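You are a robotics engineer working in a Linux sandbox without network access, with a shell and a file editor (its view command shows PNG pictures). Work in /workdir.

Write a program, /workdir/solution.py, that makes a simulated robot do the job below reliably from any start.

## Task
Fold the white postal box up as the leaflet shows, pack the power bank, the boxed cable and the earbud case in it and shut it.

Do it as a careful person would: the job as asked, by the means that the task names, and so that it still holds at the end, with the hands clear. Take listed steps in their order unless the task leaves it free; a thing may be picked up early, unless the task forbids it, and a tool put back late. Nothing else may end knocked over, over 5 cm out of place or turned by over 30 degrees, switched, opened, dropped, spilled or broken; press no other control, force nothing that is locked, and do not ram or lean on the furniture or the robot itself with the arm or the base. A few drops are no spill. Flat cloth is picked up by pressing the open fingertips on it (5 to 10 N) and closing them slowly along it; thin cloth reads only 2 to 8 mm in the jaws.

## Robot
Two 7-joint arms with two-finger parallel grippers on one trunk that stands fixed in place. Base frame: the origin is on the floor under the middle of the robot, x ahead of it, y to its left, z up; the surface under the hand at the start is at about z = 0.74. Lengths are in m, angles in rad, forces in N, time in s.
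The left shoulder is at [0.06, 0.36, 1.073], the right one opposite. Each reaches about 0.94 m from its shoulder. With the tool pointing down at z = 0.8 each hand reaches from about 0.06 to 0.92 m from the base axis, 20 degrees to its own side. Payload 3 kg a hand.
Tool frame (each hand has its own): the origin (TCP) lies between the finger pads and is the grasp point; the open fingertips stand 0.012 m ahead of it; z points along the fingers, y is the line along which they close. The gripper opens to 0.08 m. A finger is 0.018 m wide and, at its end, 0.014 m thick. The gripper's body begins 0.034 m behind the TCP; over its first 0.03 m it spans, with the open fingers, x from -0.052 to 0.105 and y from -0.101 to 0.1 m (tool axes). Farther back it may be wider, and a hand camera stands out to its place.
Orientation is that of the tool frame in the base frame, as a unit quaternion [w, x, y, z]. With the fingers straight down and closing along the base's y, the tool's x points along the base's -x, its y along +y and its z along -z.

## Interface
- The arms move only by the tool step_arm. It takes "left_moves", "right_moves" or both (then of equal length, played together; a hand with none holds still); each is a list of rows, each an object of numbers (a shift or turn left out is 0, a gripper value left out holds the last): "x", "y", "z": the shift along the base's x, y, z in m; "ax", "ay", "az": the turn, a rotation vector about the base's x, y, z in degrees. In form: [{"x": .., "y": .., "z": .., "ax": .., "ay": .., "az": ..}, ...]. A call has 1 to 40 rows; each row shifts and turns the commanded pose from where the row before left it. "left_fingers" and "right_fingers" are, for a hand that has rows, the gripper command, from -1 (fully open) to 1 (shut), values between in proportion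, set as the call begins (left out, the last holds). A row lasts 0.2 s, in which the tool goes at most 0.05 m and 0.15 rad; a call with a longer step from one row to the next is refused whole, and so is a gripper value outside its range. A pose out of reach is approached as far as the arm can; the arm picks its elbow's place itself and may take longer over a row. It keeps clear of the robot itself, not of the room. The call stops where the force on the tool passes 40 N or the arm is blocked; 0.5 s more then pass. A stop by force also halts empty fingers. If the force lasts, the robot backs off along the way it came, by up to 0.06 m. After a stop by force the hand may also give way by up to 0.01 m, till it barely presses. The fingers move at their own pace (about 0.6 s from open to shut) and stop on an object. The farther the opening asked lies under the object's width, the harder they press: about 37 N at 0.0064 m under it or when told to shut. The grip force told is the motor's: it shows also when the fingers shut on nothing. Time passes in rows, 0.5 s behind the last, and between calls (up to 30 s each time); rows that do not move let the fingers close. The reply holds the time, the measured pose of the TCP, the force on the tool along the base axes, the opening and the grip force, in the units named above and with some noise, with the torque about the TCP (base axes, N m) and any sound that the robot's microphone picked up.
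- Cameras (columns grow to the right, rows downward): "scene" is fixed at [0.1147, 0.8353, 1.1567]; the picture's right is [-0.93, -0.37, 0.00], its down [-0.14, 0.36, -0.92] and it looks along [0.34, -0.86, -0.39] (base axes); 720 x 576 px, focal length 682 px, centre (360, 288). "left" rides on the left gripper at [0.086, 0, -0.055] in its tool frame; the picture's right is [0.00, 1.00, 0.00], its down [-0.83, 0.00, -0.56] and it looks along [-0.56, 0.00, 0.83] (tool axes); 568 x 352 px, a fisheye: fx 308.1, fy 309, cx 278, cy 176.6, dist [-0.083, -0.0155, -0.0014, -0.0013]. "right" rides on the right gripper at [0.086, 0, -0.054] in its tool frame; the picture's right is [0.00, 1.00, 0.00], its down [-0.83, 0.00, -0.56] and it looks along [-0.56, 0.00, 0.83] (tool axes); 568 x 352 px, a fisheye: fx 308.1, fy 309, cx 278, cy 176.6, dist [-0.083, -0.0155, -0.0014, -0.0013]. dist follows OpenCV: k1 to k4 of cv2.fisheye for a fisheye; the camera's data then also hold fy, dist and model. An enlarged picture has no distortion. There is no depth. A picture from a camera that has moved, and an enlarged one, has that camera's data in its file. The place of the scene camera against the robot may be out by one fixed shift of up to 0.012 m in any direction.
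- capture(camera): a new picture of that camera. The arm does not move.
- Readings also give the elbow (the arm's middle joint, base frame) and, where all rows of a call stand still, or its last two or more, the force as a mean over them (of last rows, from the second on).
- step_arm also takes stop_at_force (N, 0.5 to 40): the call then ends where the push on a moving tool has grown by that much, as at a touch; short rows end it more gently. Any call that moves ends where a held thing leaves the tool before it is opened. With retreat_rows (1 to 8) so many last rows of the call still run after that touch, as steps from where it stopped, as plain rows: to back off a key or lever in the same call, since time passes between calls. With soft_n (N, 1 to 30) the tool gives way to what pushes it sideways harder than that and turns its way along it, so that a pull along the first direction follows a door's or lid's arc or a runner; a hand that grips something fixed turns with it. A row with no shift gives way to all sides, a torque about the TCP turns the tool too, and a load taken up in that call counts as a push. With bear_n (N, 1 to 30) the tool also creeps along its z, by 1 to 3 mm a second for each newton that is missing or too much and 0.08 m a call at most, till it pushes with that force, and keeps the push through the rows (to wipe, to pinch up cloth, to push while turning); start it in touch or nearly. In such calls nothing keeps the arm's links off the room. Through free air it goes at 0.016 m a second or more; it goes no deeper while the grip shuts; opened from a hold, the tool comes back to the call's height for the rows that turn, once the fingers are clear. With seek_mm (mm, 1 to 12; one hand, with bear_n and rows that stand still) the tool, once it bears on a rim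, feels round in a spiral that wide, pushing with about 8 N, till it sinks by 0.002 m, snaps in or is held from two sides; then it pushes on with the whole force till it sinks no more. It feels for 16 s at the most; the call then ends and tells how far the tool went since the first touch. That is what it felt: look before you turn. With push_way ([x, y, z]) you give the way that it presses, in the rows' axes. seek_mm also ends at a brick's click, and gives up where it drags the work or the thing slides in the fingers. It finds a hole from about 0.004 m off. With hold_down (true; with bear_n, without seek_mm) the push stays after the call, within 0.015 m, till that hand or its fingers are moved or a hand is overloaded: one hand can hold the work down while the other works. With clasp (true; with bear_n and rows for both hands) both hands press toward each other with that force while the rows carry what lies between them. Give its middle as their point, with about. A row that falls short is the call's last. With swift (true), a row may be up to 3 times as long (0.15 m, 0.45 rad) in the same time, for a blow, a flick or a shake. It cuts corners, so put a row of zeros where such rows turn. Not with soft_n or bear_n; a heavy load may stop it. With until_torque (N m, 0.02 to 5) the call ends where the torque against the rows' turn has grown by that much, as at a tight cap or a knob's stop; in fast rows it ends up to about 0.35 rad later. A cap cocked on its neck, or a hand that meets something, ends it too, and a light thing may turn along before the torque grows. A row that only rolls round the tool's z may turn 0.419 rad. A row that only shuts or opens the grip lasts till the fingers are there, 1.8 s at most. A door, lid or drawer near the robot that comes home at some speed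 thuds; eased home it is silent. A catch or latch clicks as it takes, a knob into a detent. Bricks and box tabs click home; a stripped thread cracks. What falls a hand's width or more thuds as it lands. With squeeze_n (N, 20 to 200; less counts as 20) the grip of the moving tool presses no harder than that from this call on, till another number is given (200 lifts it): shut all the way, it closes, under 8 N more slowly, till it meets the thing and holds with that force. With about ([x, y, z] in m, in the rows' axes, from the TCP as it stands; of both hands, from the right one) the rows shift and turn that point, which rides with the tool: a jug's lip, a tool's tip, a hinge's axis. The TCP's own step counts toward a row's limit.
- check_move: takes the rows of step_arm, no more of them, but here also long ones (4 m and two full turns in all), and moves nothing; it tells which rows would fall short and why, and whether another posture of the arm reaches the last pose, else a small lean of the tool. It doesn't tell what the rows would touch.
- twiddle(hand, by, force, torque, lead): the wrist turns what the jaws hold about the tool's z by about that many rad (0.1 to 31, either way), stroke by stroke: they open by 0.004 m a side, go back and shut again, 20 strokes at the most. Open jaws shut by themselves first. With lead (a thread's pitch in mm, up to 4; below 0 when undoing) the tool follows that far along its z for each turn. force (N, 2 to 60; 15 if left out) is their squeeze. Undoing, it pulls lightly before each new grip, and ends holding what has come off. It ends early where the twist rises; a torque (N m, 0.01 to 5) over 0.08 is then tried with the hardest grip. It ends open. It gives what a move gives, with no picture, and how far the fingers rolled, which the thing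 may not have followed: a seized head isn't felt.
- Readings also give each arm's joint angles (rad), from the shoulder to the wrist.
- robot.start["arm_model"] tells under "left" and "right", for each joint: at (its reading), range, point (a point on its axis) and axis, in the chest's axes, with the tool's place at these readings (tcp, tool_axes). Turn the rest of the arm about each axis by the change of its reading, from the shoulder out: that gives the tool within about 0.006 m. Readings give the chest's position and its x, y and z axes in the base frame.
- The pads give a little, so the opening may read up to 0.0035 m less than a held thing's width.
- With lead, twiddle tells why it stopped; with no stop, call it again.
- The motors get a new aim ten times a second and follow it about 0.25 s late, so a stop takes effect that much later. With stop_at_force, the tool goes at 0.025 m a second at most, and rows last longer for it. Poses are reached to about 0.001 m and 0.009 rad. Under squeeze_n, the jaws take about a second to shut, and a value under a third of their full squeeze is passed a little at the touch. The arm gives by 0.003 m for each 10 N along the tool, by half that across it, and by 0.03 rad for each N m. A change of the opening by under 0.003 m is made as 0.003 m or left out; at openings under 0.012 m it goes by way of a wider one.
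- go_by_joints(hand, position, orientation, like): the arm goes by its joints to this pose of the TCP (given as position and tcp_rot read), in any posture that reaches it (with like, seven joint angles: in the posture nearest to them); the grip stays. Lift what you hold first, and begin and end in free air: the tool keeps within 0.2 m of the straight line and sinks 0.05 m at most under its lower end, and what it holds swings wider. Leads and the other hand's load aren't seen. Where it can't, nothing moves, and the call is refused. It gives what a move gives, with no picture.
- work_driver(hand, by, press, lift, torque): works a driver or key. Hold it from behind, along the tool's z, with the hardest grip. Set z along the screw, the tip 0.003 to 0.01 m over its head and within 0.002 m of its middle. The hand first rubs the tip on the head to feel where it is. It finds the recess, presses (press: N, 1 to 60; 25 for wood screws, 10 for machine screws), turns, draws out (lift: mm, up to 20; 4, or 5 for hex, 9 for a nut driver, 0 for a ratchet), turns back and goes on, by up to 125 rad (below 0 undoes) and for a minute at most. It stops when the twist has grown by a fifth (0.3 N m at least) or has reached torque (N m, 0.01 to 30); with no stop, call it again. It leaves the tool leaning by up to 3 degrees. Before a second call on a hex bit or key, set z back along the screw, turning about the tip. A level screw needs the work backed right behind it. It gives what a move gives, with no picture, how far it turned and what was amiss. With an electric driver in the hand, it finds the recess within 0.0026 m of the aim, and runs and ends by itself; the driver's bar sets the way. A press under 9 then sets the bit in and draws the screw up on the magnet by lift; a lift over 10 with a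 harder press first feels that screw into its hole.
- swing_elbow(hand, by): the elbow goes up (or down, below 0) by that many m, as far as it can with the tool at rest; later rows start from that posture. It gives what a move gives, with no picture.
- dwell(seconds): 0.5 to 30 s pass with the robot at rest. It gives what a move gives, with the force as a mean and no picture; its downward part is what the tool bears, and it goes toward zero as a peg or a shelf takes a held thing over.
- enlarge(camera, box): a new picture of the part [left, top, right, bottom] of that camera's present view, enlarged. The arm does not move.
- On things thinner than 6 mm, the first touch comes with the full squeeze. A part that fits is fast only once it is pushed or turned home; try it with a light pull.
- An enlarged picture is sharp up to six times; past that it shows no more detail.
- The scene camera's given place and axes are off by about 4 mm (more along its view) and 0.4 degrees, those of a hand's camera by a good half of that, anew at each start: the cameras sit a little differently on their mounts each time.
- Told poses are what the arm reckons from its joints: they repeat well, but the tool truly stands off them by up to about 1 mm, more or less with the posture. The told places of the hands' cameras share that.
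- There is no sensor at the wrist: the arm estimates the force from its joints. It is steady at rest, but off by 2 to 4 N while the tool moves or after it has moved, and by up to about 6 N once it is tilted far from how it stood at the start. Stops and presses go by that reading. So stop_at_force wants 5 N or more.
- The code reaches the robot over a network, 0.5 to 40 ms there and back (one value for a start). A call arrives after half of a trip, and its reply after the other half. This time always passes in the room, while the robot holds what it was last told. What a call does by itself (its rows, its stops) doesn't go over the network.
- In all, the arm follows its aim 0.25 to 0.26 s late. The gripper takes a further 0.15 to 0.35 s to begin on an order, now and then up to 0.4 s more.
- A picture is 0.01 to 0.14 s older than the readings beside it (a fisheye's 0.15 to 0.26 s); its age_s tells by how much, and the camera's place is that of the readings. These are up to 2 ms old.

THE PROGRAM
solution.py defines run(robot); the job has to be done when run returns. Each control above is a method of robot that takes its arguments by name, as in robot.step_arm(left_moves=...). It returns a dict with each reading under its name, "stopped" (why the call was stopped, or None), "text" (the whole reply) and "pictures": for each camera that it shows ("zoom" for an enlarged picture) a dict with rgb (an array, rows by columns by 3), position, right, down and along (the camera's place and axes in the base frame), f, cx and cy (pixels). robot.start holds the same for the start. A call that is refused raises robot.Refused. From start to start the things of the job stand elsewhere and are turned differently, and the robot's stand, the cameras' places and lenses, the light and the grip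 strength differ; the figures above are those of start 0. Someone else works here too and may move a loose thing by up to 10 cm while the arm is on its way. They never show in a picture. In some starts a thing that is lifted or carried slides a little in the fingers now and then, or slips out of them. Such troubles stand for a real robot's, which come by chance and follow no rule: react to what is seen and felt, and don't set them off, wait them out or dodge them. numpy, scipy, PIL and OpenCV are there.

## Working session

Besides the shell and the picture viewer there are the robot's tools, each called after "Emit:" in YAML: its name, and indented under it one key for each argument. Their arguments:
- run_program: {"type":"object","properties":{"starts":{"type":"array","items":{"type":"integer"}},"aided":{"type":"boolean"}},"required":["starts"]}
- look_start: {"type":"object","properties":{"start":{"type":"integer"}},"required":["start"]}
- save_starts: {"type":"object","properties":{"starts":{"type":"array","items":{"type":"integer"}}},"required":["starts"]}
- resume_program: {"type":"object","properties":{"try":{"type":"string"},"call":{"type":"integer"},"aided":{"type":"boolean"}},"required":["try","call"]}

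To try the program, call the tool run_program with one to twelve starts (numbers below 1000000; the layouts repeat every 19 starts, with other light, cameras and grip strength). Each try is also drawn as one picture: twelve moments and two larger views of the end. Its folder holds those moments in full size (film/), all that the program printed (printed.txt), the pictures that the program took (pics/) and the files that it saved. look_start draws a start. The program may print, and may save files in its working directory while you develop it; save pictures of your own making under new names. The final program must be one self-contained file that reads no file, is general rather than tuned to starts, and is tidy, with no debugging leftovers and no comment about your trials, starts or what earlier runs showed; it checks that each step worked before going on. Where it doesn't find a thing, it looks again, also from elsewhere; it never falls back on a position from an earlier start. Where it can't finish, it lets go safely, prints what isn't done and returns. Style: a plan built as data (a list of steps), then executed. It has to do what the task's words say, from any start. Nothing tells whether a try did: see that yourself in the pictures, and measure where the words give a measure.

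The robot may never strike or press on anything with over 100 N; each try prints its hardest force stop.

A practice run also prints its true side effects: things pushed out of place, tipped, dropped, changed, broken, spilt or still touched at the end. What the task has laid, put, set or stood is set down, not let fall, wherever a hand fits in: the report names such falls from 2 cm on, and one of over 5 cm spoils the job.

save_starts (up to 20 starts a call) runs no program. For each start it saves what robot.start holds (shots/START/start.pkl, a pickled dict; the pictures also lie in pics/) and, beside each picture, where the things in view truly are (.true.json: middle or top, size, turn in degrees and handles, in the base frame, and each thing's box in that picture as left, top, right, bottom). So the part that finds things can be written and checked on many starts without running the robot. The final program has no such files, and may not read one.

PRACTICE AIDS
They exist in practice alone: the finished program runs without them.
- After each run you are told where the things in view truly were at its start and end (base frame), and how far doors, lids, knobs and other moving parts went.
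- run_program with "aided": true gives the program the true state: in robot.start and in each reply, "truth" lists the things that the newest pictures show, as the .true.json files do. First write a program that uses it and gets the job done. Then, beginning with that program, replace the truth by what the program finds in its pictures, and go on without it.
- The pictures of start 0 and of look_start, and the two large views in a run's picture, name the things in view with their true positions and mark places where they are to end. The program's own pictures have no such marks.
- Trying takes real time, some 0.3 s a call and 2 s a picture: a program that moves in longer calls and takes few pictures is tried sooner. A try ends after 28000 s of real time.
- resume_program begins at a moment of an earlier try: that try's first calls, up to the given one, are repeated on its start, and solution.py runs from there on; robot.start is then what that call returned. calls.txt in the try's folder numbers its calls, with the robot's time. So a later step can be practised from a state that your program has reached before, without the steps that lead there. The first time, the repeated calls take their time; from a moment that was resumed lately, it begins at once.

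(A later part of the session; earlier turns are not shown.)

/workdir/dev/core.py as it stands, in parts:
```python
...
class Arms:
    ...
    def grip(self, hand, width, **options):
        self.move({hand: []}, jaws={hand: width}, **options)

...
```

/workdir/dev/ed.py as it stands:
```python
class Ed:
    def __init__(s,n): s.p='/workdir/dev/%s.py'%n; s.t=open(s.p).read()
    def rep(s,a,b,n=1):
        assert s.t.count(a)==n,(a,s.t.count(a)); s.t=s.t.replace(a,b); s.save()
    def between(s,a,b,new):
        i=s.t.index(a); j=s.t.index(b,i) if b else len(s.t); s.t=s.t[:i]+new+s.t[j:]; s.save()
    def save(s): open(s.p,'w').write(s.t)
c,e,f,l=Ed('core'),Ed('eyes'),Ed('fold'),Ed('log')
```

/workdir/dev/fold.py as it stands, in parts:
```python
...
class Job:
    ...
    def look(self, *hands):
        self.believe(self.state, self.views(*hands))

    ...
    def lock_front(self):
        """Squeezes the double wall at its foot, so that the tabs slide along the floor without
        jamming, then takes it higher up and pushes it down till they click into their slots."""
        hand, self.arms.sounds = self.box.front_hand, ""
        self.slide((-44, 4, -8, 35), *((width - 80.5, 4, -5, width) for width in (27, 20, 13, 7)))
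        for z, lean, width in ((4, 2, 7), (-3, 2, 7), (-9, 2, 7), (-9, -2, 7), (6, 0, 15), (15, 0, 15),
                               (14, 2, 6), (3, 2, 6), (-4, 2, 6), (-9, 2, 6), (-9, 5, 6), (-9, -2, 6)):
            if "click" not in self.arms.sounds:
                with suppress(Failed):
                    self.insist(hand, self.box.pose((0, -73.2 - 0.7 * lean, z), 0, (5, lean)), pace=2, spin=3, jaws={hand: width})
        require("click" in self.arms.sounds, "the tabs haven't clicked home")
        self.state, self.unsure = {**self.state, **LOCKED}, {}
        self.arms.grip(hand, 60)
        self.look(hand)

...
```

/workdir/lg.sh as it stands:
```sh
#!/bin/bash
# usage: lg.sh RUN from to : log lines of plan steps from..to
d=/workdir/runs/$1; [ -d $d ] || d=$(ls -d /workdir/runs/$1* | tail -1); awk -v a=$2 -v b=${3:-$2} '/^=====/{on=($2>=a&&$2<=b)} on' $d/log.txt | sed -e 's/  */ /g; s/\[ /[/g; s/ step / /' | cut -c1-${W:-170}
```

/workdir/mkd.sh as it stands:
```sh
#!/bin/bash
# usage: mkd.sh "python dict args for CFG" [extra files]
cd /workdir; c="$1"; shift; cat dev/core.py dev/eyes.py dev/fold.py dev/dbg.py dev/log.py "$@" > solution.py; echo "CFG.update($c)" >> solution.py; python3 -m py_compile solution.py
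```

```bash
cd /workdir; W=190 ./lg.sh 121_start2 12 | grep -v "AGREE" | cut -c1-150 | tail -18
```

```text
 TR 525 w89 t97 i60 y0 -78.7 c3 [-73. 46.] e [-53.8 3.4] out [-82. 9.] in [-54. 6.] [1. 2.] ears 90 90
526 t756 *W [1.9 -70.7 6.8] F[0 3 5] o24 e54 j1.0 e37 j0.6
 TR 526 w89 t90 i71 y0 -79.7 c3 [-74. 47.] e [-57.9 2.9] out [-83. 8.] in [-59. 6.] [3. 5.] ears 90 90
527 t758 *W [1.4 -75.5 6.5] F[-1 1 3] o17 d[1.4 -1.7 2. ] e54 j1.0 e38 j0.6
 TR 527 w90 t71 i100 y0 -81.7 c3 [-75. 49.] e [-67.8 2.6] out [-84. 7.] in [-67. 6.] [1. 3.] ears 90 90
528 t759 *W [1.2 -77.8 5.5] F[-2 1 1] o10 d[1.2 -0.9 1.2] e54 j1.0 e37 j0.6
 TR 528 w90 t73 i108 y0 -80.7 c3 [-74. 48.] e [-74.3 1.9] out [-83. 6.] in [-73. 5.] [1. 1.] ears 90 90
529 t760 *W [1.1 -76.2 6. ] F[0 0 1] o10 d[1.1 -1.6 2.1] e54 j1.0 e39 j0.6
 TR 529 w90 t76 i104 y0 -78.8 c3 [-72. 48.] e [-72.4 1.6] out [-81. 6.] in [-71. 6.] [0. 1.] ears 90 90
530 t762 *W [2. -75.5 4.2] F[-3 -1 16] o10 click, click e54 j1.0 e39 j0.6
 PRINT heard click, click
 TR 530 w90 t80 i100 y0 -78.8 c3 [-72. 48.] e [-72.4 1. ] out [-80. 4.] in [-71. 4.] [-1. 16.] ears 90 90
531 t764 *W [2.3 -75.5 4.8] F[0 -1 4] o60 d[2.2 -1. 7.9] e54 j1.0 e39 j0.6
 TR 531 w89 t80 i99 y0 -65.8 c3 [-59. 48.] e [-58.2 1.2] out [-105. 6.] in [-46. 4.] [-1. 4.] ears 90 90
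532 t768 *W [1.6 -136.1 171.5] F[0 1 1] o80 d[1.6 -1.1 1.5] e53 j1.0 e49 j0.9
 TR 532 w89 t80 i99 y0 -65.8 c3 [-59. 48.] e [-58.2 1.2] out [-136. 171.] in [-136. 172.] [1. 1.] ears nan 90
 LOOK (533, 'right') [1.7 -0. -0.3] nbear=-38/-28 | x 0.5060 y -0.0423 yaw 1.62
 PRINT END call 534 t=768
```

```bash
cd /workdir; python3 - <<'E'
exec(open('/workdir/dev/ed.py').read())
f.rep('''        self.arms.grip(hand, 60)
        self.look(hand)''','''        self.arms.grip(hand, 20)
        self.look(hand)''')
f.rep('''        jamming, then takes it higher up and pushes it down till they click into their slots."""''','''        jamming, and pushes it down till they click into their slots; if need be, again from higher up."""''')
E
./mkd.sh "last=99"
```

```text
(no output)
```

Emit:
run_program:
  starts: [3,4,8,9,10,11]
  aided: true

```text
start 3: the program ran to its end; ended at 635 s after 454 calls; force stops 0; side effects: none; picture: runs/122_start3/film.png
truly, at the start (base frame, m): white postal box middle [0.712, 0.056, 0.741], turned 6.0 degrees; power bank middle [0.613, 0.446, 0.75], turned -58.0 degrees; white postal box inside top [0.712, 0.058, 0.743], turned 6.0 degrees; boxed cable middle [0.597, -0.212, 0.75], turned -9.0 degrees; earbud case middle [0.697, -0.446, 0.75], turned 52.0 degrees; white postal box left front ear middle [0.6, -0.059, 0.741], turned to -0.0 degrees (shut 90.0, open 0.0); white postal box left lid wing middle [0.578, 0.239, 0.741], turned to 0.0 degrees (shut 90.0, open 0.0); white postal box inner wall middle [0.728, -0.094, 0.741], turned to 0.0 degrees (shut 90.0, open 0.0); white postal box left back ear middle [0.578, 0.141, 0.741], turned to 0.0 degrees (shut 90.0, open 0.0); white postal box wall top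 middle [0.725, -0.069, 0.741], turned to -0.0 degrees (shut 90.0, open 0.0); white postal box front wall middle [0.723, -0.043, 0.741], turned to -0.0 degrees (shut 90.0, open 0.0); white postal box lid middle [0.691, 0.248, 0.741], turned to 0.0 degrees (shut 90.0, open 0.0); white postal box left side middle [0.589, 0.043, 0.741], turned to 0.0 degrees (shut 90.0, open 0.0); white postal box lid flap middle [0.682, 0.337, 0.741], turned to 0.0 degrees (shut 90.0, open 0.0); white postal box back wall middle [0.701, 0.155, 0.741], turned to -0.0 degrees (shut 90.0, open 0.0); white postal box right front ear middle [0.846, -0.032, 0.741], turned to -0.0 degrees (shut 90.0, open 0.0)
truly, at the end (base frame, m): white postal box middle [0.668, -0.052, 0.742], turned 4.0 degrees; power bank middle [0.613, 0.446, 0.75], turned -58.0 degrees; white postal box inside top [0.668, -0.05, 0.743], turned 4.0 degrees; boxed cable middle [0.563, -0.44, 0.75], turned 0.0 degrees; earbud case middle [0.697, -0.446, 0.75], turned 52.0 degrees; white postal box right front ear middle [0.79, -0.141, 0.764], turned to -27.4 degrees (shut 90.0, open 0.0); white postal box lid middle [0.654, 0.141, 0.742], turned to 0.0 degrees (shut 90.0, open 0.0); white postal box back wall middle [0.661, 0.047, 0.742], turned to -0.0 degrees (shut 90.0, open 0.0); white postal box right back ear middle [0.774, 0.052, 0.764], turned to -27.5 degrees (shut 90.0, open 0.0); white postal box left back ear middle [0.548, 0.035, 0.764], turned to -29.3 degrees (shut 90.0, open 0.0); white postal box right lid wing middle [0.767, 0.153, 0.742], turned to 0.0 degrees (shut 90.0, open 0.0); white postal box right side middle [0.769, -0.044, 0.764], turned to 90.9 degrees (shut 90.0, open 0.0); white postal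 box left lid wing middle [0.54, 0.136, 0.742], turned to 0.0 degrees (shut 90.0, open 0.0); white postal box lid flap middle [0.647, 0.23, 0.742], turned to 0.0 degrees (shut 90.0, open 0.0); white postal box wall top middle [0.678, -0.176, 0.742], turned to -0.0 degrees (shut 90.0, open 0.0); white postal box inner wall middle [0.679, -0.202, 0.742], turned to -0.0 degrees (shut 90.0, open 0.0)
truly, parts that move: white postal box left front ear turns from 90 (shut) to 0 (open) degrees: -0 at the start, -54.4 to -0 on the way, -29.3 at the end; white postal box left lid wing turns from 90 (shut) to 0 (open) degrees: 0 at the start, 0 to 0 on the way, 0 at the end; white postal box inner wall turns from 90 (shut) to 0 (open) degrees: 0 at the start, 0 to 0 on the way, -0 at the end; white postal box left back ear turns from 90 (shut) to 0 (open) degrees: 0 at the start, -54.4 to 0 on the way, -29.3 at the end; white postal box wall top turns from 90 (shut) to 0 (open) degrees: -0 at the start, -0 to -0 on the way, -0 at the end; white postal box front wall turns from 90 (shut) to 0 (open) degrees: -0 at the start, -0 to -0 on the way, 0 at the end; white postal box lid turns from 90 (shut) to 0 (open) degrees: 0 at the start, -0.1 to 0.1 on the way, 0 at the end; white postal box left side turns from 90 (shut) to 0 (open) degrees: 0 at the start, 0 to 153.2 on the way, 91.4 at the end
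[1] the arm stopped: stopped in row 14 (right hand): the held thing left the tool; the commanded pose is now the m
[4] the near side is lifted by only 1 mm
[8] the arm stopped: row 1 (row 1: the arm is stretched; short by 0.012 m and 0.0 rad)
[8] the arm stopped: row 1 (row 1: the arm is stretched; short by 0.023 m and 0.0 rad)
[8] the arm stopped: row 1 (row 1: the arm is stretched; short by 0.012 m and 0.0 rad)
[8] the arm stopped: row 2 (row 2: the arm is stretched; short by 0.012 m and 0.0 rad)
[8] the arm stopped: row 2 (row 2: the arm is stretched; short by 0.012 m and 0.0 rad)
fside=38/33 nside=2/1 nside=37/28 fside=92/91 nside=90/91 ffear=-25/? ffear=-25/? ffear=-25/? ffear=-26/?
[8] NOT DONE

start 4: the program ran to its end; ended at 1212 s after 796 calls; force stops 0; side effects: none; picture: runs/122_start4/film.png
truly, at the start (base frame, m): white postal box middle [0.508, -0.058, 0.741], turned -4.0 degrees; power bank middle [0.319, 0.298, 0.75], turned -126.0 degrees; white postal box inside top [0.508, -0.056, 0.743], turned -4.0 degrees; boxed cable middle [0.41, -0.375, 0.75], turned 168.0 degrees; earbud case middle [0.602, -0.356, 0.75], turned 168.0 degrees; white postal box lid middle [0.52, 0.135, 0.741], turned to 0.0 degrees (shut 90.0, open 0.0); white postal box back wall middle [0.514, 0.041, 0.741], turned to -0.0 degrees (shut 90.0, open 0.0); white postal box right lid wing middle [0.634, 0.13, 0.741], turned to 0.0 degrees (shut 90.0, open 0.0); white postal box right back ear middle [0.638, 0.032, 0.741], turned to 0.0 degrees (shut 90.0, open 0.0); white postal box lid flap middle [0.526, 0.224, 0.741], turned to 0.0 degrees (shut 90.0, open 0.0); white postal box left lid wing middle [0.407, 0.145, 0.741], turned to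 0.0 degrees (shut 90.0, open 0.0); white postal box left back ear middle [0.391, 0.048, 0.741], turned to 0.0 degrees (shut 90.0, open 0.0); box leaflet middle [0.781, 0.005, 0.873], turned -85.0 degrees; white postal box right side middle [0.632, -0.066, 0.741], turned to 0.0 degrees (shut 90.0, open 0.0); white postal box inner wall middle [0.498, -0.208, 0.741], turned to 0.0 degrees (shut 90.0, open 0.0); white postal box left side middle [0.384, -0.05, 0.741], turned to 0.0 degrees (shut 90.0, open 0.0)
truly, at the end (base frame, m): white postal box middle [0.48, -0.059, 0.741], turned 1.0 degrees; power bank middle [0.431, -0.057, 0.753], turned -89.0 degrees; white postal box inside top [0.48, -0.057, 0.743], turned 1.0 degrees; boxed cable middle [0.529, -0.055, 0.753], turned -88.0 degrees; earbud case middle [0.481, -0.086, 0.753], turned -89.0 degrees; white postal box wall top middle [0.481, -0.132, 0.787], turned to 80.7 degrees (shut 90.0, open 0.0); white postal box front wall middle [0.482, -0.136, 0.764], turned to 89.4 degrees (shut 90.0, open 0.0); white postal box inner wall middle [0.481, -0.129, 0.766], turned to 98.3 degrees (shut 90.0, open 0.0); white postal box lid flap middle [0.481, -0.124, 0.767], turned to 86.5 degrees (shut 90.0, open 0.0); white postal box lid middle [0.479, -0.052, 0.786], turned to 93.1 degrees (shut 90.0, open 0.0); white postal box left lid wing middle [0.383, -0.057, 0.769], turned to 92.4 degrees (shut 90.0, open 0.0); white postal box left side middle [0.378, -0.061, 0.764], turned to 90.4 degrees (shut 90.0, open 0.0); white postal box right lid wing middle [0.576, -0.052, 0.769], turned to 93.4 degrees (shut 90.0, open 0.0); white postal box right side middle [0.581, -0.056, 0.764], turned to 90.3 degrees (shut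 90.0, open 0.0); white postal box back wall middle [0.478, 0.019, 0.764], turned to 87.2 degrees (shut 90.0, open 0.0); white postal box left back ear middle [0.402, 0.013, 0.764], turned to 89.4 degrees (shut 90.0, open 0.0)
truly, parts that move: white postal box lid turns from 90 (shut) to 0 (open) degrees: 0 at the start, -0.2 to 93.1 on the way, 93.1 at the end; white postal box back wall turns from 90 (shut) to 0 (open) degrees: -0 at the start, -0.1 to 90.6 on the way, 87.2 at the end; white postal box right lid wing turns from 90 (shut) to 0 (open) degrees: 0 at the start, 0 to 157 on the way, 93.4 at the end; white postal box right back ear turns from 90 (shut) to 0 (open) degrees: 0 at the start, -55 to 152 on the way, 89.4 at the end; white postal box lid flap turns from 90 (shut) to 0 (open) degrees: 0 at the start, 0 to 131.5 on the way, 86.5 at the end; white postal box left lid wing turns from 90 (shut) to 0 (open) degrees: 0 at the start, 0 to 155.3 on the way, 92.4 at the end; white postal box left back ear turns from 90 (shut) to 0 (open) degrees: 0 at the start, -66.9 to 152.3 on the way, 89.4 at the end; white postal box right side turns from 90 (shut) to 0 (open) degrees: 0 at the start, 0 to 153.4 on the way, 90.3 at the end
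[3] the far side is lifted by only 1 mm
[4] the near side is lifted by only 3 mm
[12] heard click, click
[24] the lid flap is lifted by only 0 mm
fside=2/2 fside=35/30 nside=4/4 nside=32/28 fside=91/91 nside=93/94 ffear=92/? nfear=90/? iwall=26/18 fwall=24/33 iwall=41/18 fbear=86/89 nbear=90/? fwing=24/25 fwing=93/94 nwing=19/18 nwing=91/93 lflap=0/0 lflap=33/33 lflap=65/66 bwall=87/87 lid=93/93
[29] END call 796 t=1212

start 8: the program ran to its end; ended at 1338 s after 855 calls; force stops 4, the hardest at 40 N; side effects: none; picture: runs/122_start8/film.png
truly, at the start (base frame, m): white postal box middle [0.392, -0.18, 0.741], turned 4.0 degrees; power bank middle [0.452, 0.261, 0.75], turned 130.0 degrees; white postal box inside top [0.392, -0.178, 0.743], turned 4.0 degrees; boxed cable middle [0.56, -0.39, 0.75], turned -164.0 degrees; earbud case middle [0.295, -0.456, 0.75], turned 16.0 degrees; white postal box right lid wing middle [0.492, 0.024, 0.741], turned to 0.0 degrees (shut 90.0, open 0.0); white postal box right back ear middle [0.508, -0.073, 0.741], turned to 0.0 degrees (shut 90.0, open 0.0); white postal box inner wall middle [0.402, -0.33, 0.741], turned to 0.0 degrees (shut 90.0, open 0.0); white postal box wall top middle [0.4, -0.304, 0.741], turned to -0.0 degrees (shut 90.0, open 0.0); white postal box front wall middle [0.399, -0.279, 0.741], turned to -0.0 degrees (shut 90.0, open 0.0); white postal box lid middle [0.378, 0.013, 0.741], turned to 0.0 degrees (shut 90.0, open 0.0); box leaflet middle [0.769, -0.101, 0.873], turned -84.0 degrees; white postal box back wall middle [0.385, -0.081, 0.741], turned to -0.0 degrees (shut 90.0, open 0.0); white postal box lid flap middle [0.372, 0.103, 0.741], turned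 to 0.0 degrees (shut 90.0, open 0.0); white postal box left front ear middle [0.275, -0.29, 0.741], turned to -0.0 degrees (shut 90.0, open 0.0); white postal box right front ear middle [0.523, -0.272, 0.741], turned to -0.0 degrees (shut 90.0, open 0.0)
truly, at the end (base frame, m): white postal box middle [0.467, -0.047, 0.741], turned 2.0 degrees; power bank middle [0.42, -0.041, 0.753], turned 92.0 degrees; white postal box inside top [0.467, -0.045, 0.743], turned 2.0 degrees; boxed cable middle [0.516, -0.042, 0.753], turned -89.0 degrees; earbud case middle [0.467, -0.071, 0.753], turned 92.0 degrees; white postal box wall top middle [0.469, -0.121, 0.787], turned to 80.3 degrees (shut 90.0, open 0.0); white postal box front wall middle [0.469, -0.124, 0.764], turned to 89.4 degrees (shut 90.0, open 0.0); white postal box inner wall middle [0.469, -0.117, 0.766], turned to 98.7 degrees (shut 90.0, open 0.0); white postal box lid flap middle [0.469, -0.112, 0.767], turned to 86.3 degrees (shut 90.0, open 0.0); white postal box lid middle [0.467, -0.04, 0.786], turned to 93.3 degrees (shut 90.0, open 0.0); white postal box left lid wing middle [0.371, -0.045, 0.769], turned to 93.3 degrees (shut 90.0, open 0.0); white postal box left side middle [0.366, -0.05, 0.764], turned to 90.7 degrees (shut 90.0, open 0.0); white postal box right lid wing middle [0.564, -0.04, 0.769], turned to 91.6 degrees (shut 90.0, open 0.0); white postal box right side middle [0.569, -0.044, 0.764], turned to 90.5 degrees (shut 90.0, open 0.0); white postal box back wall middle [0.465, 0.031, 0.764], turned to 87.2 degrees (shut 90.0, open 0.0); white postal box left back ear middle [0.39, 0.024, 0.764], turned to 89.4 degrees (shut 90.0, open 0.0)
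truly, parts that move: white postal box right lid wing turns from 90 (shut) to 0 (open) degrees: 0 at the start, 0 to 153.9 on the way, 91.6 at the end; white postal box right back ear turns from 90 (shut) to 0 (open) degrees: 0 at the start, -55.7 to 155.2 on the way, 89.4 at the end; white postal box inner wall turns from 90 (shut) to 0 (open) degrees: 0 at the start, 0 to 109.4 on the way, 98.7 at the end; white postal box wall top turns from 90 (shut) to 0 (open) degrees: -0 at the start, -0.8 to 98 on the way, 80.3 at the end; white postal box front wall turns from 90 (shut) to 0 (open) degrees: -0 at the start, -0.5 to 91.6 on the way, 89.4 at the end; white postal box lid turns from 90 (shut) to 0 (open) degrees: 0 at the start, -0.3 to 93.3 on the way, 93.3 at the end; white postal box back wall turns from 90 (shut) to 0 (open) degrees: -0 at the start, -0.2 to 90.6 on the way, 87.2 at the end; white postal box lid flap turns from 90 (shut) to 0 (open) degrees: 0 at the start, 0 to 130.8 on the way, 86.3 at the end
[2] the arm stopped: stopped in row 5 (right hand): the force on the tool passed its limit at 40 N (the readings a
[2] the arm stopped: stopped in row 5 (right hand): the force on the tool passed its limit at 40 N (the readings a
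[2] the arm stopped: stopped in row 19 (right hand): the force on the tool passed its limit at 40 N (the readings 
[4] the near side is lifted by only 1 mm
[4] the arm stopped: stopped in row 4 (left hand): the force on the tool passed its limit at 40 N (the readings ar
[10] the front wall is lifted by only 9 mm
[12] heard click, click
[26] the arm stopped: stopped in row 15 (right hand): the held thing left the tool; the commanded pose is now the m
fside=40/32 nside=1/3 nside=-4/? nside=35/28 fside=92/92 nside=93/94 ffear=90/? nfear=88/? iwall=11/10 iwall=23/17 fwall=24/35 iwall=41/17 fbear=86/91 nbear=88/88 fwing=26/26 fwing=90/92 nwing=17/18 nwing=93/94 lflap=12/12 lflap=65/66 bwall=84/87 lid=108/93
[29] END call 855 t=1338

start 9: the program ran to its end; ended at 1125 s after 716 calls; force stops 1, the hardest at 40 N; side effects: none; picture: runs/122_start9/film.png
truly, at the start (base frame, m): white postal box middle [0.372, 0.027, 0.741], turned -6.0 degrees; power bank middle [0.45, 0.487, 0.75], turned 154.0 degrees; white postal box inside top [0.372, 0.029, 0.743], turned -6.0 degrees; boxed cable middle [0.369, -0.252, 0.75], turned 57.0 degrees; earbud case middle [0.249, -0.221, 0.75], turned -21.0 degrees; box leaflet middle [0.663, 0.137, 0.873], turned -91.0 degrees; white postal box right lid wing middle [0.507, 0.21, 0.741], turned to 0.0 degrees (shut 90.0, open 0.0); white postal box right back ear middle [0.506, 0.112, 0.741], turned to 0.0 degrees (shut 90.0, open 0.0); white postal box lid flap middle [0.404, 0.308, 0.741], turned to 0.0 degrees (shut 90.0, open 0.0); white postal box lid middle [0.394, 0.219, 0.741], turned to 0.0 degrees (shut 90.0, open 0.0); white postal box back wall middle [0.383, 0.126, 0.741], turned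 to -0.0 degrees (shut 90.0, open 0.0); white postal box right front ear middle [0.484, -0.088, 0.741], turned to -0.0 degrees (shut 90.0, open 0.0); white postal box right side middle [0.495, 0.013, 0.741], turned to 0.0 degrees (shut 90.0, open 0.0); white postal box left lid wing middle [0.28, 0.235, 0.741], turned to 0.0 degrees (shut 90.0, open 0.0); white postal box inner wall middle [0.355, -0.122, 0.741], turned to 0.0 degrees (shut 90.0, open 0.0); white postal box wall top middle [0.358, -0.097, 0.741], turned to -0.0 degrees (shut 90.0, open 0.0)
truly, at the end (base frame, m): white postal box middle [0.372, -0.19, 0.741], turned 1.0 degrees; power bank middle [0.45, 0.487, 0.75], turned 154.0 degrees; white postal box inside top [0.372, -0.188, 0.743], turned 1.0 degrees; boxed cable middle [0.629, -0.301, 0.75], turned 0.0 degrees; earbud case middle [0.613, -0.406, 0.75], turned -180.0 degrees; white postal box left back ear middle [0.295, -0.118, 0.764], turned to 91.4 degrees (shut 90.0, open 0.0); white postal box back wall middle [0.371, -0.09, 0.741], turned to -0.0 degrees (shut 90.0, open 0.0); white postal box right back ear middle [0.447, -0.115, 0.764], turned to 89.4 degrees (shut 90.0, open 0.0); white postal box lid middle [0.37, 0.004, 0.742], turned to 0.0 degrees (shut 90.0, open 0.0); white postal box left side middle [0.271, -0.191, 0.764], turned to 90.1 degrees (shut 90.0, open 0.0); white postal box left lid wing middle [0.273, 0.006, 0.759], turned to 91.3 degrees (shut 90.0, open 0.0); white postal box right side middle [0.474, -0.188, 0.764], turned to 90.1 degrees (shut 90.0, open 0.0); white postal box right lid wing middle [0.466, 0.008, 0.759], turned to 94.9 degrees (shut 90.0, open 0.0); white postal box wall top middle [0.373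, -0.263, 0.787], turned to 80.4 degrees (shut 90.0, open 0.0); white postal box inner wall middle [0.373, -0.259, 0.766], turned to 98.5 degrees (shut 90.0, open 0.0); white postal box lid flap middle [0.369, 0.083, 0.758], turned to 64.8 degrees (shut 90.0, open 0.0)
truly, parts that move: white postal box right lid wing turns from 90 (shut) to 0 (open) degrees: 0 at the start, 0 to 159.2 on the way, 94.9 at the end; white postal box right back ear turns from 90 (shut) to 0 (open) degrees: 0 at the start, -62.1 to 152.8 on the way, 89.4 at the end; white postal box lid flap turns from 90 (shut) to 0 (open) degrees: 0 at the start, 0 to 129.6 on the way, 64.8 at the end; white postal box lid turns from 90 (shut) to 0 (open) degrees: 0 at the start, -0.3 to 0.1 on the way, 0 at the end; white postal box back wall turns from 90 (shut) to 0 (open) degrees: -0 at the start, -0.1 to 3.4 on the way, -0 at the end; white postal box right front ear turns from 90 (shut) to 0 (open) degrees: -0 at the start, -62.1 to 154.9 on the way, 89.6 at the end; white postal box right side turns from 90 (shut) to 0 (open) degrees: 0 at the start, 0 to 155.5 on the way, 90.1 at the end; white postal box left lid wing turns from 90 (shut) to 0 (open) degrees: 0 at the start, 0 to 153.2 on the way, 91.3 at the end
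[4] the arm stopped: stopped in row 6 (left hand): the force on the tool passed its limit at 40 N (the readings ar
[10] the front wall is lifted by only 9 mm
[12] heard click, click
[16] the arm stopped: row 14 (row 14: the arm would meet the other arm; short by 0.004 m and 0.0 rad)
[25] the arm stopped: row 7 (row 7: the arm would meet the robot's body; short by 0.039 m and 0.0 rad)
[25] the arm stopped: row 11 (row 11: the arm would meet the other arm; short by 0.012 m and 0.07 rad)
[25] the arm stopped: row 11 (row 11: the arm would meet the other arm; short by 0.014 m and 0.07 rad)
[25] the arm stopped: row 11 (row 11: the arm would meet the other arm; short by 0.012 m and 0.07 rad)
[25] the arm stopped: row 11 (row 11: the arm would meet the other arm; short by 0.014 m and 0.07 rad)
fside=40/31 nside=6/? nside=38/30 fside=93/93 nside=93/92 ffear=90/? nfear=90/91 iwall=11/8 iwall=20/16 fwall=30/36 iwall=38/16 fbear=94/? nbear=96/? fwing=25/25 fwing=93/95 nwing=19/19 nwing=90/91 lflap=20/22 lflap=67/65
[25] NOT DONE

start 10: the program ran to its end; ended at 861 s after 530 calls; force stops 0; side effects: none; picture: runs/122_start10/film.png
truly, at the start (base frame, m): white postal box middle [0.578, -0.024, 0.741], turned -180.0 degrees; power bank middle [0.414, 0.298, 0.75], turned -154.0 degrees; white postal box inside top [0.578, -0.026, 0.743], turned -180.0 degrees; boxed cable middle [0.432, -0.375, 0.75], turned 64.0 degrees; earbud case middle [0.571, -0.393, 0.75], turned -80.0 degrees; white postal box wall top middle [0.577, 0.101, 0.741], turned to -0.0 degrees (shut 90.0, open 0.0); white postal box front wall middle [0.577, 0.075, 0.741], turned to -0.0 degrees (shut 90.0, open 0.0); white postal box inner wall middle [0.577, 0.126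, 0.741], turned to 0.0 degrees (shut 90.0, open 0.0); white postal box right front ear middle [0.453, 0.077, 0.741], turned to -0.0 degrees (shut 90.0, open 0.0); white postal box right lid wing middle [0.465, -0.221, 0.741], turned to 0.0 degrees (shut 90.0, open 0.0); white postal box right side middle [0.454, -0.025, 0.741], turned to 0.0 degrees (shut 90.0, open 0.0); white postal box lid flap middle [0.58, -0.307, 0.741], turned to 0.0 degrees (shut 90.0, open 0.0); white postal box lid middle [0.579, -0.218, 0.741], turned to 0.0 degrees (shut 90.0, open 0.0); white postal box left front ear middle [0.701, 0.078, 0.741], turned to -0.0 degrees (shut 90.0, open 0.0); white postal box right back ear middle [0.455, -0.124, 0.741], turned to 0.0 degrees (shut 90.0, open 0.0); white postal box left side middle [0.702, -0.024, 0.741], turned to 0.0 degrees (shut 90.0, open 0.0)
truly, at the end (base frame, m): white postal box middle [0.523, 0.051, 0.742], turned 176.0 degrees; power bank middle [0.413, 0.443, 0.75], turned -180.0 degrees; white postal box inside top [0.523, 0.049, 0.743], turned 176.0 degrees; boxed cable middle [0.432, -0.375, 0.75], turned 64.0 degrees; earbud case middle [0.571, -0.393, 0.75], turned -80.0 degrees; white postal box lid flap middle [0.504, -0.231, 0.742], turned to 0.1 degrees (shut 90.0, open 0.0); white postal box lid middle [0.51, -0.142, 0.742], turned to -0.0 degrees (shut 90.0, open 0.0); white postal box wall top middle [0.528, 0.124, 0.787], turned to 79.6 degrees (shut 90.0, open 0.0); white postal box left lid wing middle [0.623, -0.153, 0.742], turned to 0.1 degrees (shut 90.0, open 0.0); white postal box right lid wing middle [0.396, -0.137, 0.742], turned to 0.1 degrees (shut 90.0, open 0.0); white postal box front wall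 middle [0.528, 0.127, 0.764], turned to 89.5 degrees (shut 90.0, open 0.0); white postal box inner wall middle [0.527, 0.12, 0.766], turned to 99.3 degrees (shut 90.0, open 0.0); white postal box back wall middle [0.516, -0.048, 0.742], turned to -0.0 degrees (shut 90.0, open 0.0); white postal box right back ear middle [0.402, -0.036, 0.764], turned to -32.3 degrees (shut 90.0, open 0.0); white postal box left back ear middle [0.593, -0.026, 0.763], turned to 92.1 degrees (shut 90.0, open 0.0); white postal box right side middle [0.422, 0.058, 0.764], turned to 91.6 degrees (shut 90.0, open 0.0)
truly, parts that move: white postal box wall top turns from 90 (shut) to 0 (open) degrees: -0 at the start, -0 to 90.4 on the way, 79.6 at the end; white postal box front wall turns from 90 (shut) to 0 (open) degrees: -0 at the start, -0 to 91.5 on the way, 89.5 at the end; white postal box inner wall turns from 90 (shut) to 0 (open) degrees: 0 at the start, 0 to 109.9 on the way, 99.3 at the end; white postal box right front ear turns from 90 (shut) to 0 (open) degrees: -0 at the start, -58.9 to 152.4 on the way, 89.6 at the end; white postal box right lid wing turns from 90 (shut) to 0 (open) degrees: 0 at the start, 0 to 0.1 on the way, 0.1 at the end; white postal box right side turns from 90 (shut) to 0 (open) degrees: 0 at the start, 0 to 154.5 on the way, 91.6 at the end; white postal box lid flap turns from 90 (shut) to 0 (open) degrees: 0 at the start, 0 to 0.1 on the way, 0.1 at the end; white postal box lid turns from 90 (shut) to 0 (open) degrees: 0 at the start, -0.5 to 0.1 on the way, -0 at the end
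[4] the near side is lifted by only 5 mm
[12] heard click, click
[13] the far back ear stands at only -18 degrees
[13] the far back ear stands at only -17 degrees
[13] the far back ear stands at only -18 degrees
[13] the far back ear stands at only -18 degrees
[13] the far back ear stands at only -19 degrees
fside=29/26 nside=7/4 nside=34/28 fside=91/91 nside=92/92 ffear=86/? nfear=87/? iwall=14/6 fwall=41/38 iwall=5/7 fbear=-18/89 fbear=-17/92 fbear=-18/92 fbear=-18/92 fbear=-19/92
[13] NOT DONE

start 11: the program ran to its end; ended at 1041 s after 627 calls; force stops 1, the hardest at 40 N; side effects: none; picture: runs/122_start11/film.png
truly, at the start (base frame, m): white postal box middle [0.482, -0.078, 0.741], turned 15.0 degrees; power bank middle [0.629, 0.319, 0.75], turned 156.0 degrees; white postal box inside top [0.482, -0.076, 0.743], turned 15.0 degrees; boxed cable middle [0.615, -0.472, 0.75], turned 83.0 degrees; earbud case middle [0.481, -0.329, 0.75], turned 66.0 degrees; white postal box right back ear middle [0.576, 0.05, 0.741], turned to 0.0 degrees (shut 90.0, open 0.0); white postal box right lid wing middle [0.54, 0.141, 0.741], turned to 0.0 degrees (shut 90.0, open 0.0); white postal box left front ear middle [0.39, -0.209, 0.741], turned to -0.0 degrees (shut 90.0, open 0.0); white postal box inner wall middle [0.522, -0.223, 0.741], turned to 0.0 degrees (shut 90.0, open 0.0); white postal box right side middle [0.602, -0.045, 0.741], turned to 0.0 degrees (shut 90.0, open 0.0); white postal box wall top middle [0.516, -0.199, 0.741], turned to -0.0 degrees (shut 90.0, open 0.0); white postal box front wall middle [0.509, -0.174, 0.741], turned to -0.0 degrees (shut 90.0, open 0.0); white postal box back wall middle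 [0.456, 0.018, 0.741], turned to -0.0 degrees (shut 90.0, open 0.0); white postal box lid middle [0.431, 0.108, 0.741], turned to 0.0 degrees (shut 90.0, open 0.0); white postal box left side middle [0.363, -0.111, 0.741], turned to 0.0 degrees (shut 90.0, open 0.0); box leaflet middle [0.794, -0.172, 0.873], turned -109.0 degrees
truly, at the end (base frame, m): white postal box middle [0.479, -0.056, 0.741], turned 1.0 degrees; power bank middle [0.43, -0.056, 0.753], turned 91.0 degrees; white postal box inside top [0.479, -0.054, 0.743], turned 1.0 degrees; boxed cable middle [0.529, -0.05, 0.753], turned 92.0 degrees; earbud case middle [0.479, -0.082, 0.753], turned 92.0 degrees; white postal box wall top middle [0.481, -0.129, 0.787], turned to 80.5 degrees (shut 90.0, open 0.0); white postal box front wall middle [0.481, -0.133, 0.764], turned to 89.4 degrees (shut 90.0, open 0.0); white postal box lid flap middle [0.481, -0.121, 0.768], turned to 86.7 degrees (shut 90.0, open 0.0); white postal box inner wall middle [0.481, -0.126, 0.766], turned to 98.5 degrees (shut 90.0, open 0.0); white postal box lid middle [0.479, -0.049, 0.786], turned to 92.9 degrees (shut 90.0, open 0.0); white postal box left lid wing middle [0.383, -0.054, 0.769], turned to 92.4 degrees (shut 90.0, open 0.0); white postal box right lid wing middle [0.575, -0.049, 0.769], turned to 94.4 degrees (shut 90.0, open 0.0); white postal box left side middle [0.377, -0.058, 0.764], turned to 89.9 degrees (shut 90.0, open 0.0); white postal box right side middle [0.581, -0.053, 0.764], turned to 89.7 degrees (shut 90.0, open 0.0); white postal box back wall middle [0.477, 0.022, 0.764], turned to 87.2 degrees (shut 90.0, open 0.0); white postal box left back ear middle [0.401, 0.016, 0.764],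 turned to 89.4 degrees (shut 90.0, open 0.0)
truly, parts that move: white postal box right back ear turns from 90 (shut) to 0 (open) degrees: 0 at the start, -61.4 to 153.9 on the way, 89.4 at the end; white postal box right lid wing turns from 90 (shut) to 0 (open) degrees: 0 at the start, 0 to 158.5 on the way, 94.4 at the end; white postal box left front ear turns from 90 (shut) to 0 (open) degrees: -0 at the start, -62.5 to 153.6 on the way, 89.8 at the end; white postal box inner wall turns from 90 (shut) to 0 (open) degrees: 0 at the start, -0.7 to 110.6 on the way, 98.5 at the end; white postal box right side turns from 90 (shut) to 0 (open) degrees: 0 at the start, 0 to 155.3 on the way, 89.7 at the end; white postal box wall top turns from 90 (shut) to 0 (open) degrees: -0 at the start, -1 to 97.6 on the way, 80.5 at the end; white postal box front wall turns from 90 (shut) to 0 (open) degrees: -0 at the start, -0.1 to 91.5 on the way, 89.4 at the end; white postal box back wall turns from 90 (shut) to 0 (open) degrees: -0 at the start, -0.1 to 90.6 on the way, 87.2 at the end
[10] the arm stopped: stopped in row 8 (left hand): the force on the tool passed its limit at 40 N (the readings ar
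[12] heard click, click
fside=37/32 nside=36/31 fside=92/93 nside=93/93 ffear=90/? nfear=88/? iwall=2/-1 iwall=24/19 fwall=23/33 iwall=42/19 fbear=90/90 nbear=90/90 fwing=22/24 fwing=94/95 nwing=18/18 nwing=92/93 lflap=33/35 lflap=66/66 bwall=90/87 lid=89/93
[29] END call 627 t=1041
```

```bash
cd /workdir; ls runs | tail -6; cat dev/eyes.py
```

```text
122_start10
122_start11
122_start3
122_start4
122_start8
122_start9


# ---------------------------------------------------------------- the things, in mm

HALF = 1.4          # half the card's thickness; the creases lie this high over the table
ITEMS = {"earbud case": (56, 44), "power bank": (98, 46), "boxed cable": (92, 44)}
ITEM_HEIGHT = 21
TINTS = {           # log(red / blue) and log(red / green), less those of the table
    "table": (0, 0), "card": (-0.44, -0.21),
    "earbud case": (-0.87, -0.06), "power bank": (0.3, 0.55), "boxed cable": (-1.1, -0.82),
}


def dotted(corners, gap=5):
    """Points all round a polygon, about `gap` apart."""
    ends = np.array(corners, float)
    return np.concatenate([a + (b - a) * t[:, None] for a, b in zip(ends, np.roll(ends, -1, 0))
                           for t in [np.linspace(0, 1, int(np.linalg.norm(b - a) / gap) + 1, endpoint=False)]])


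def cut_blank():
    """For each panel: the panel it hangs on, a point of its crease, the way out from there, its rim."""
    panels = {}
    for name, parent, crease, half in (
            ("floor", None, 1, [(101.6, -76.6), (101.6, 76.6)]),
            ("front wall", "floor", -76.6, [(102, -121.6), (102, -76.6)]),
            ("wall top", "front wall", -121.6, [(97, -128.5), (97, -119.8)]),
            ("inner wall", "wall top", -128.5, [(39, -172), (39, -175), (72, -175), (72, -172), (96, -172), (96, -128.5)]),
            ("back wall", "floor", 76.6, [(101, 76.6), (101, 121.6)]),
            ("lid", "back wall", 121.6, [(97, 121.6), (97, 264.6)]),
            ("lid flap", "lid", 264.6, [(92, 264.6), (81.5, 301.5)])):
        panels[name] = parent, (0, crease), (0, np.sign(crease)), dotted(half + [(-x, y) for x, y in half[::-1]])
    for side, word in SIDES.items():
        for name, parent, crease, corners in (
                ("side", "floor", (101.6, 0), [(101.6, -73.1), (146.5, -73.1), (146.5, 73.1), (101.6, 73.1)]),
                ("front ear", word + "side", (0, -73.1), [(104.5, -73.1), (104.5, -133), (136, -133), (145, -114), (145, -73.1)]),
                ("back ear", word + "side", (0, 73.1), [(104.5, 73.1), (145, 73.1), (145, 108), (136, 126), (104.5, 126)]),
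                ("wing", "lid", (97, 0), [(97, 126), (108, 131), (120, 143), (134, 168), (134, 244), (97, 258)])):
            crease = np.multiply(crease, (side, 1))
            panels[word + name] = parent, crease, np.sign(crease), dotted(np.multiply(corners, (side, 1))[::side])
    return panels


SIDES = {1: "far ", -1: "near "}
PANELS = cut_blank()
PLACE = {"x": 0.01, "y": 0.01, "yaw": 3}
MOUNTS = {hand: ["%s camera %d" % (hand, i) for i in range(6)] for hand in HANDS}


def placed(state):
    return Frame(state["x"], state["y"], state["yaw"])


def folded(state):
    """Each panel's rim and normal in the base frame, with the box placed and folded as `state` says."""
    box = placed(state)
    moves, faces = {None: (box.axes, 1000 * box.origin + [0, 0, HALF])}, {}
    for name, (parent, crease, out, rim) in PANELS.items():
        rot, shift = moves[parent]
        fold = cv2.Rodrigues(np.radians(state.get(name, 0)) * np.array([out[1], -out[0], 0.0]))[0]
        rot, shift = moves[name] = rot @ fold, shift + rot @ ((np.eye(3) - fold)[:, :2] @ crease)
        faces[name] = (rim @ rot[:, :2].T + shift) / 1000, rot[:, 2]
    return faces


def hanging_on(name):
    """The panel and all those that turn with it."""
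    return [name] + [n for child, panel in PANELS.items() if panel[0] == name for n in hanging_on(child)]


# ---------------------------------------------------------------- seeing

Place = namedtuple("Place", "middle angle doubt")
CELL = 0.0025
GRID = np.stack(np.meshgrid(np.arange(0.1, 1.1, CELL), np.arange(-0.9, 0.9, CELL), indexing="ij"), -1)


def sample(image, pixels):
    pixels = pixels.astype(np.float32)
    return cv2.remap(image, pixels[..., 0], pixels[..., 1], cv2.INTER_LINEAR)


def block(pose, *spans):
    """Points that fill a block, given by its spans in mm along the axes of a tool at `pose`."""
    return pose[0] + np.stack(np.meshgrid(*(np.linspace(*span, 7) for span in spans)), -1).reshape(-1, 3) @ pose[1].T / 1000


def cells(points):
    """Column and row in GRID of points of the base frame."""
    return np.round((np.asarray(points)[..., :2] - GRID[0, 0])[..., ::-1] / CELL).astype(np.int32)


class Picture:
    """A picture of a hand's camera, with its pixels sorted by their tint."""

    def __init__(self, hand, shot, state, hidden):
        """`hidden` lists clouds of points behind which nothing can be seen."""
        self.hand, self.shot = hand, shot
        rgb = shot["rgb"].astype(np.float32)
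        self.blue = cv2.GaussianBlur(rgb[..., 2], (0, 0), 0.7)
        level = np.log(cv2.GaussianBlur(rgb, (0, 0), 0.9) + 4)
        tint, lit = level[..., :1] - level[..., :0:-1], level.max(-1) > np.log(32)
        cover = np.zeros(lit.shape, np.uint8)
        for cloud in hidden:
            ahead = cloud[(cloud - shot["position"]) @ shot["along"] > 0.01]
            if len(ahead):
                cv2.fillConvexPoly(cover, cv2.convexHull(np.int32(self.project(state, ahead))), 1)
        lit &= cover == 0
        warm = lit & (tint[..., 0] > 0.36) & (np.abs(tint[..., 1] - 0.45 * tint[..., 0]) < 0.1)
        tint = tint - (np.median(tint[warm], 0) if warm.any() else (0.55, 0.25))
        off = np.array([np.hypot(tint[..., 0] - a, 1.5 * (tint[..., 1] - b)) for a, b in TINTS.values()])
        self.shows = {name: np.float32(lit & (off.argmin(0) == i) & (off[i] < (0.6 if name in ITEMS else 0.35))) for i, name in enumerate(TINTS)}
        self.shows["anything"] = np.float32(lit)

    def camera(self, state):
        """The camera's place and axes, corrected for how it sits on its mount."""
        axes = np.array([self.shot[key] for key in ("right", "down", "along")], float)
        error = np.array([state[key] for key in MOUNTS[self.hand]])
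        return self.shot["position"] + error[:3] @ axes / 1000, cv2.Rodrigues(np.radians(error[3:]))[0] @ axes

    def project(self, state, points):
        (place, axes), shot = self.camera(state), self.shot
        seen = (points - place) @ axes.T
        off = np.linalg.norm(seen[..., :2], axis=-1, keepdims=True) + 1e-9
        angle = np.arctan2(off, seen[..., 2:])
        near = np.minimum(angle, 1.15)
        radius = angle * np.polyval([*shot["dist"][::-1], 1], near ** 2)
        return seen[..., :2] / off * radius * (shot["f"], shot["fy"]) + (shot["cx"], shot["cy"])

    def from_above(self, state, name, height, grid=GRID):
        """Where on a level plane, `height` mm over the table, the picture shows that tint."""
        points = np.dstack([grid, np.full(grid.shape[:2], TABLE_Z + height / 1000)])
        return sample(self.shows[name], self.project(state, points)) > 0.5

    def standing(self, state, name, floor, grid):
        """Where that item stands on a level plane: its top shows there, and the table or the card doesn't show at its foot."""
        top, foot = floor + ITEM_HEIGHT - 3, floor + 7
        return self.from_above(state, name, top, grid) & ~self.from_above(state, "table", foot, grid) & ~self.from_above(state, "card", foot, grid)

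    def rims(self, state, faces):
        """The rim, in pixels, of each panel's face toward the camera."""
        place = self.camera(state)[0]
        rims = [rim + np.sign((place - rim[0]) @ normal) * HALF / 1000 * normal for rim, normal in faces.values()]
        return np.split(self.project(state, np.concatenate(rims)), np.cumsum([len(rim) for rim in rims])[:-1])

    def outline(self, state):
        """All rim points, the way out of their panel, that panel's name, and which lie on the white outline.
        The outside of the finished front takes the table's tint, so the white ends at its top."""
        faces = folded(state)
        rims = dict(zip(faces, self.rims(state, faces)))
        cover, ways = np.zeros(self.blue.shape, np.float32), []
        for rim in rims.values():
            cv2.fillPoly(cover, [np.int32(8 * rim)], 1, shift=3)
            way = (np.roll(rim, -1, 0) - np.roll(rim, 1, 0))[:, ::-1] * (1, -1) * np.sign(cv2.contourArea(np.float32(rim), True))
            ways.append(way / (np.linalg.norm(way, axis=1, keepdims=True) + 1e-9))
        rim, normal = faces["front wall"]
        if state["wall top"] and normal @ (self.camera(state)[0] - rim[0]) < 0:
            for name, white in (("front wall", 0), ("wall top", 1)):
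                cv2.fillPoly(cover, [np.int32(8 * rims[name])], white, shift=3)
        points, ways = np.concatenate(list(rims.values())), np.concatenate(ways)
        inside, *outside = sample(cover, points[:, None] + ways[:, None] * [[-2], [2.5], [6]]).T
        return points, ways, np.repeat(list(rims), list(map(len, rims.values()))), (inside > 0.5) & (np.max(outside, 0) < 0.2)

    def edges(self, state, reach, panels):
        """For points on the outline: their numbers, the nearby edge from card to table, and the way out."""
        points, ways, names, outer = self.outline(state)
        along = np.arange(-reach - 3, reach + 3.1, 0.5)
        across = points[:, None] + ways[:, None] * along[:, None]
        card, table, blue = (sample(image, across) for image in (self.shows["card"], self.shows["table"], self.blue))
        drop = (blue[:, 5:-7] - blue[:, 7:-5]) * (card[:, :-12] > 0.5) * (table[:, 12:] > 0.5)
        best = (drop * (1 - 0.3 * np.abs(along[6:-6]) / reach)).argmax(1)
        weight = np.maximum(drop, 0) ** 2 * (np.abs(np.arange(drop.shape[1]) - best[:, None]) <= 2)
        found = np.flatnonzero(outer & np.isin(names, panels) & (weight.max(1) > 25))
        offset = weight[found] @ along[6:-6] / weight[found].sum(1)
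        return found, points[found] + ways[found] * offset[:, None], ways[found]

    def agreement(self, state, panels=tuple(PANELS)):
        """How many points of these panels' rims lie on an edge of the card, and how many pixels of their faces on card
        and on bare table. The outside of a wall is lit by the table and takes its tint, so that doesn't count against it."""
        faces, place = folded(state), self.camera(state)[0]
        cover, shaded = np.zeros((2, *self.blue.shape), np.uint8)
        for pixels, (name, (rim, normal)) in zip(self.rims(state, faces), faces.items()):
            if name in panels:
                outside = normal @ (place - rim[0]) < 0 and normal[2] > -0.5
                cv2.fillPoly(shaded if outside else cover, [np.int32(8 * pixels)], 1, shift=3)
        points, ways, names, _ = self.outline(state)
        across = (points[:, None] + ways[:, None] * [[-2], [2]])[np.isin(names, panels)]
        card, table, blue = (sample(image, across) for image in (self.shows["card"], self.shows["table"], self.blue))
        step = np.clip(4 * np.abs(np.log((blue[:, 0] + 1) / (blue[:, 1] + 1))), 0, 1)
        return np.array([card[:, 0] @ (0.6 * table[:, 1] + 0.4 * step),
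                         self.shows["card"][cover + shaded > 0].sum(), self.shows["table"][cover > shaded].sum()])


def fitted(state, pictures, leeway, reaches=(8, 4, 2), panels=tuple(PANELS)):
    """The state that lays the box's outline best on the pictures; `leeway` tells how far each number may be off."""
    def changed(by):
        return {**state, **{key: state[key] + step * size for (key, size), step in zip(leeway.items(), by)}}

    def misfit(by):
        trial = changed(by)
        faces = folded(trial)
        return np.concatenate([0.7 * by] + [((np.concatenate(picture.rims(trial, faces))[found] - edge) * way).sum(1)
                                            for picture, (found, edge, way) in zip(pictures, edges)])

    by = np.zeros(len(leeway))
    for reach in reaches:
        edges = [picture.edges(changed(by), reach, panels) for picture in pictures]
        by = np.clip(least_squares(misfit, by, loss="cauchy", f_scale=reach / 3, max_nfev=8).x, -4, 4)
    return changed(by)


def likeness(state, pictures, panels=tuple(PANELS)):
    return sum(picture.agreement(state, panels) for picture in pictures) @ (1, 0.03, -0.06)


def find_box(state, pictures, yaws, within):
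    """The state with the box moved to where its footprint matches the pictures best."""
    table = np.any([picture.from_above(state, "table", 2) for picture in pictures], 0)
    card = np.any([picture.from_above(state, "card", 2) for picture in pictures], 0)
    seen, best = np.float32(np.where(table, -1, card & within))[::2, ::2], (-np.inf, state)
    for yaw in yaws:
        shape = np.zeros((140, 140), np.float32)
        for rim, _ in folded({**state, "x": 0, "y": 0, "yaw": yaw}).values():
            cv2.fillPoly(shape, [np.int32(np.round(rim[:, 1::-1] / (2 * CELL) + 70))], 1)
        template = 2 * shape - cv2.dilate(shape, np.ones((9, 9)))
        scores = cv2.filter2D(seen, -1, template, borderType=cv2.BORDER_CONSTANT)
        if scores.max() > best[0]:
            x, y = GRID[::2, ::2][np.unravel_index(scores.argmax(), scores.shape)]
            best = scores.max(), {**state, "x": x, "y": y, "yaw": yaw}
    return best[1]


def find_table(state, pictures):
    """The cells of the table's top on which nothing tall stands, and all the cells within its edges.
    Wood that doesn't lie level with the top shows in a different cell in each picture."""
    wood, seen = (np.sum([picture.from_above(state, name, 0) for picture in pictures], 0) for name in ("table", "anything"))
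    bare = np.uint8((wood > 0) & (2 * wood >= seen) | footprint(state, 10))
    bare = binary_fill_holes(cv2.morphologyEx(bare, cv2.MORPH_OPEN, np.ones((12, 12))))
    top = cv2.morphologyEx(np.uint8(bare), cv2.MORPH_OPEN, np.ones((100, 100)))
    require(top.any(), "the table isn't found")
    return top > 0, cv2.fillConvexPoly(np.zeros_like(top), cv2.convexHull(cv2.findNonZero(top)), 1) > 0


def find_item(state, picture, name, within):
    """The item's middle, the direction of its length, and by how many mm its size is off; None if it isn't in view."""
    def largest_patch(grid, allowed):
        patch = np.uint8(picture.standing(state, name, 0, grid) & allowed)
        _, labels, stats, _ = cv2.connectedComponentsWithStats(cv2.morphologyEx(patch, cv2.MORPH_CLOSE, np.ones((5, 5))))
        return grid[labels == 1 + stats[1:, 4].argmax()] if len(stats) > 1 else None

    rough = largest_patch(GRID, within)
    if rough is None:
        return None
    grid = rough.mean(0) + np.stack(np.meshgrid(*[np.arange(-0.08, 0.08, 0.0006)] * 2, indexing="ij"), -1)
    column, row = np.moveaxis(np.clip(cells(grid), 0, np.array(within.shape[::-1]) - 1), -1, 0)
    patch = largest_patch(grid, within[row, column])
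    if patch is None:
        return None
    middle, size, angle = cv2.minAreaRect(np.float32(1000 * patch))
    doubt = np.abs(np.sort(size)[::-1] - ITEMS[name]).max()
    return Place(np.array(middle) / 1000, (angle + 90 * (size[1] > size[0])) % 180, doubt) if doubt < 25 else None


def sticking_out(state, picture, name, pose):
    """How far the item in the jaws of a tool at `pose` reaches toward the camera, in mm."""
    along = np.arange(0, 85)
    line = (pose[0] + along[:, None] / 1000 * pose[1][:, 0])[None, :, :2]
    return (along * picture.standing(state, name, 1000 * (pose[0][2] - TABLE_Z) - TIP - 6, line)).max()


def measured(state, pictures, moved, leeway):
    """The state brought up to date with the pictures; `moved` gives, for panels that were moved, the angles to try.
    Two panels are tried together, more of them one after the other."""
    loose = {panel for name in moved for panel in hanging_on(name)}
    if leeway:
        state = fitted(state, pictures, leeway, (20, 8, 3), [name for name in PANELS if name not in loose])
    groups = [list(moved)] if len(moved) == 2 else [[name] for name in moved]
    for number, names in enumerate(groups):
        later = {panel for (name,) in groups[number + 1:] for panel in hanging_on(name)}
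        panels = [panel for panel in PANELS if panel not in later]
        trials = ({**state, **dict(zip(names, angles))} for angles in product(*(range(*moved[name], 2 * len(names)) for name in names)))
        state = max(trials, key=lambda trial: likeness(trial, pictures, panels))
    return fitted(state, pictures, {**leeway, **dict.fromkeys(moved, 4)}, (4, 2))
```

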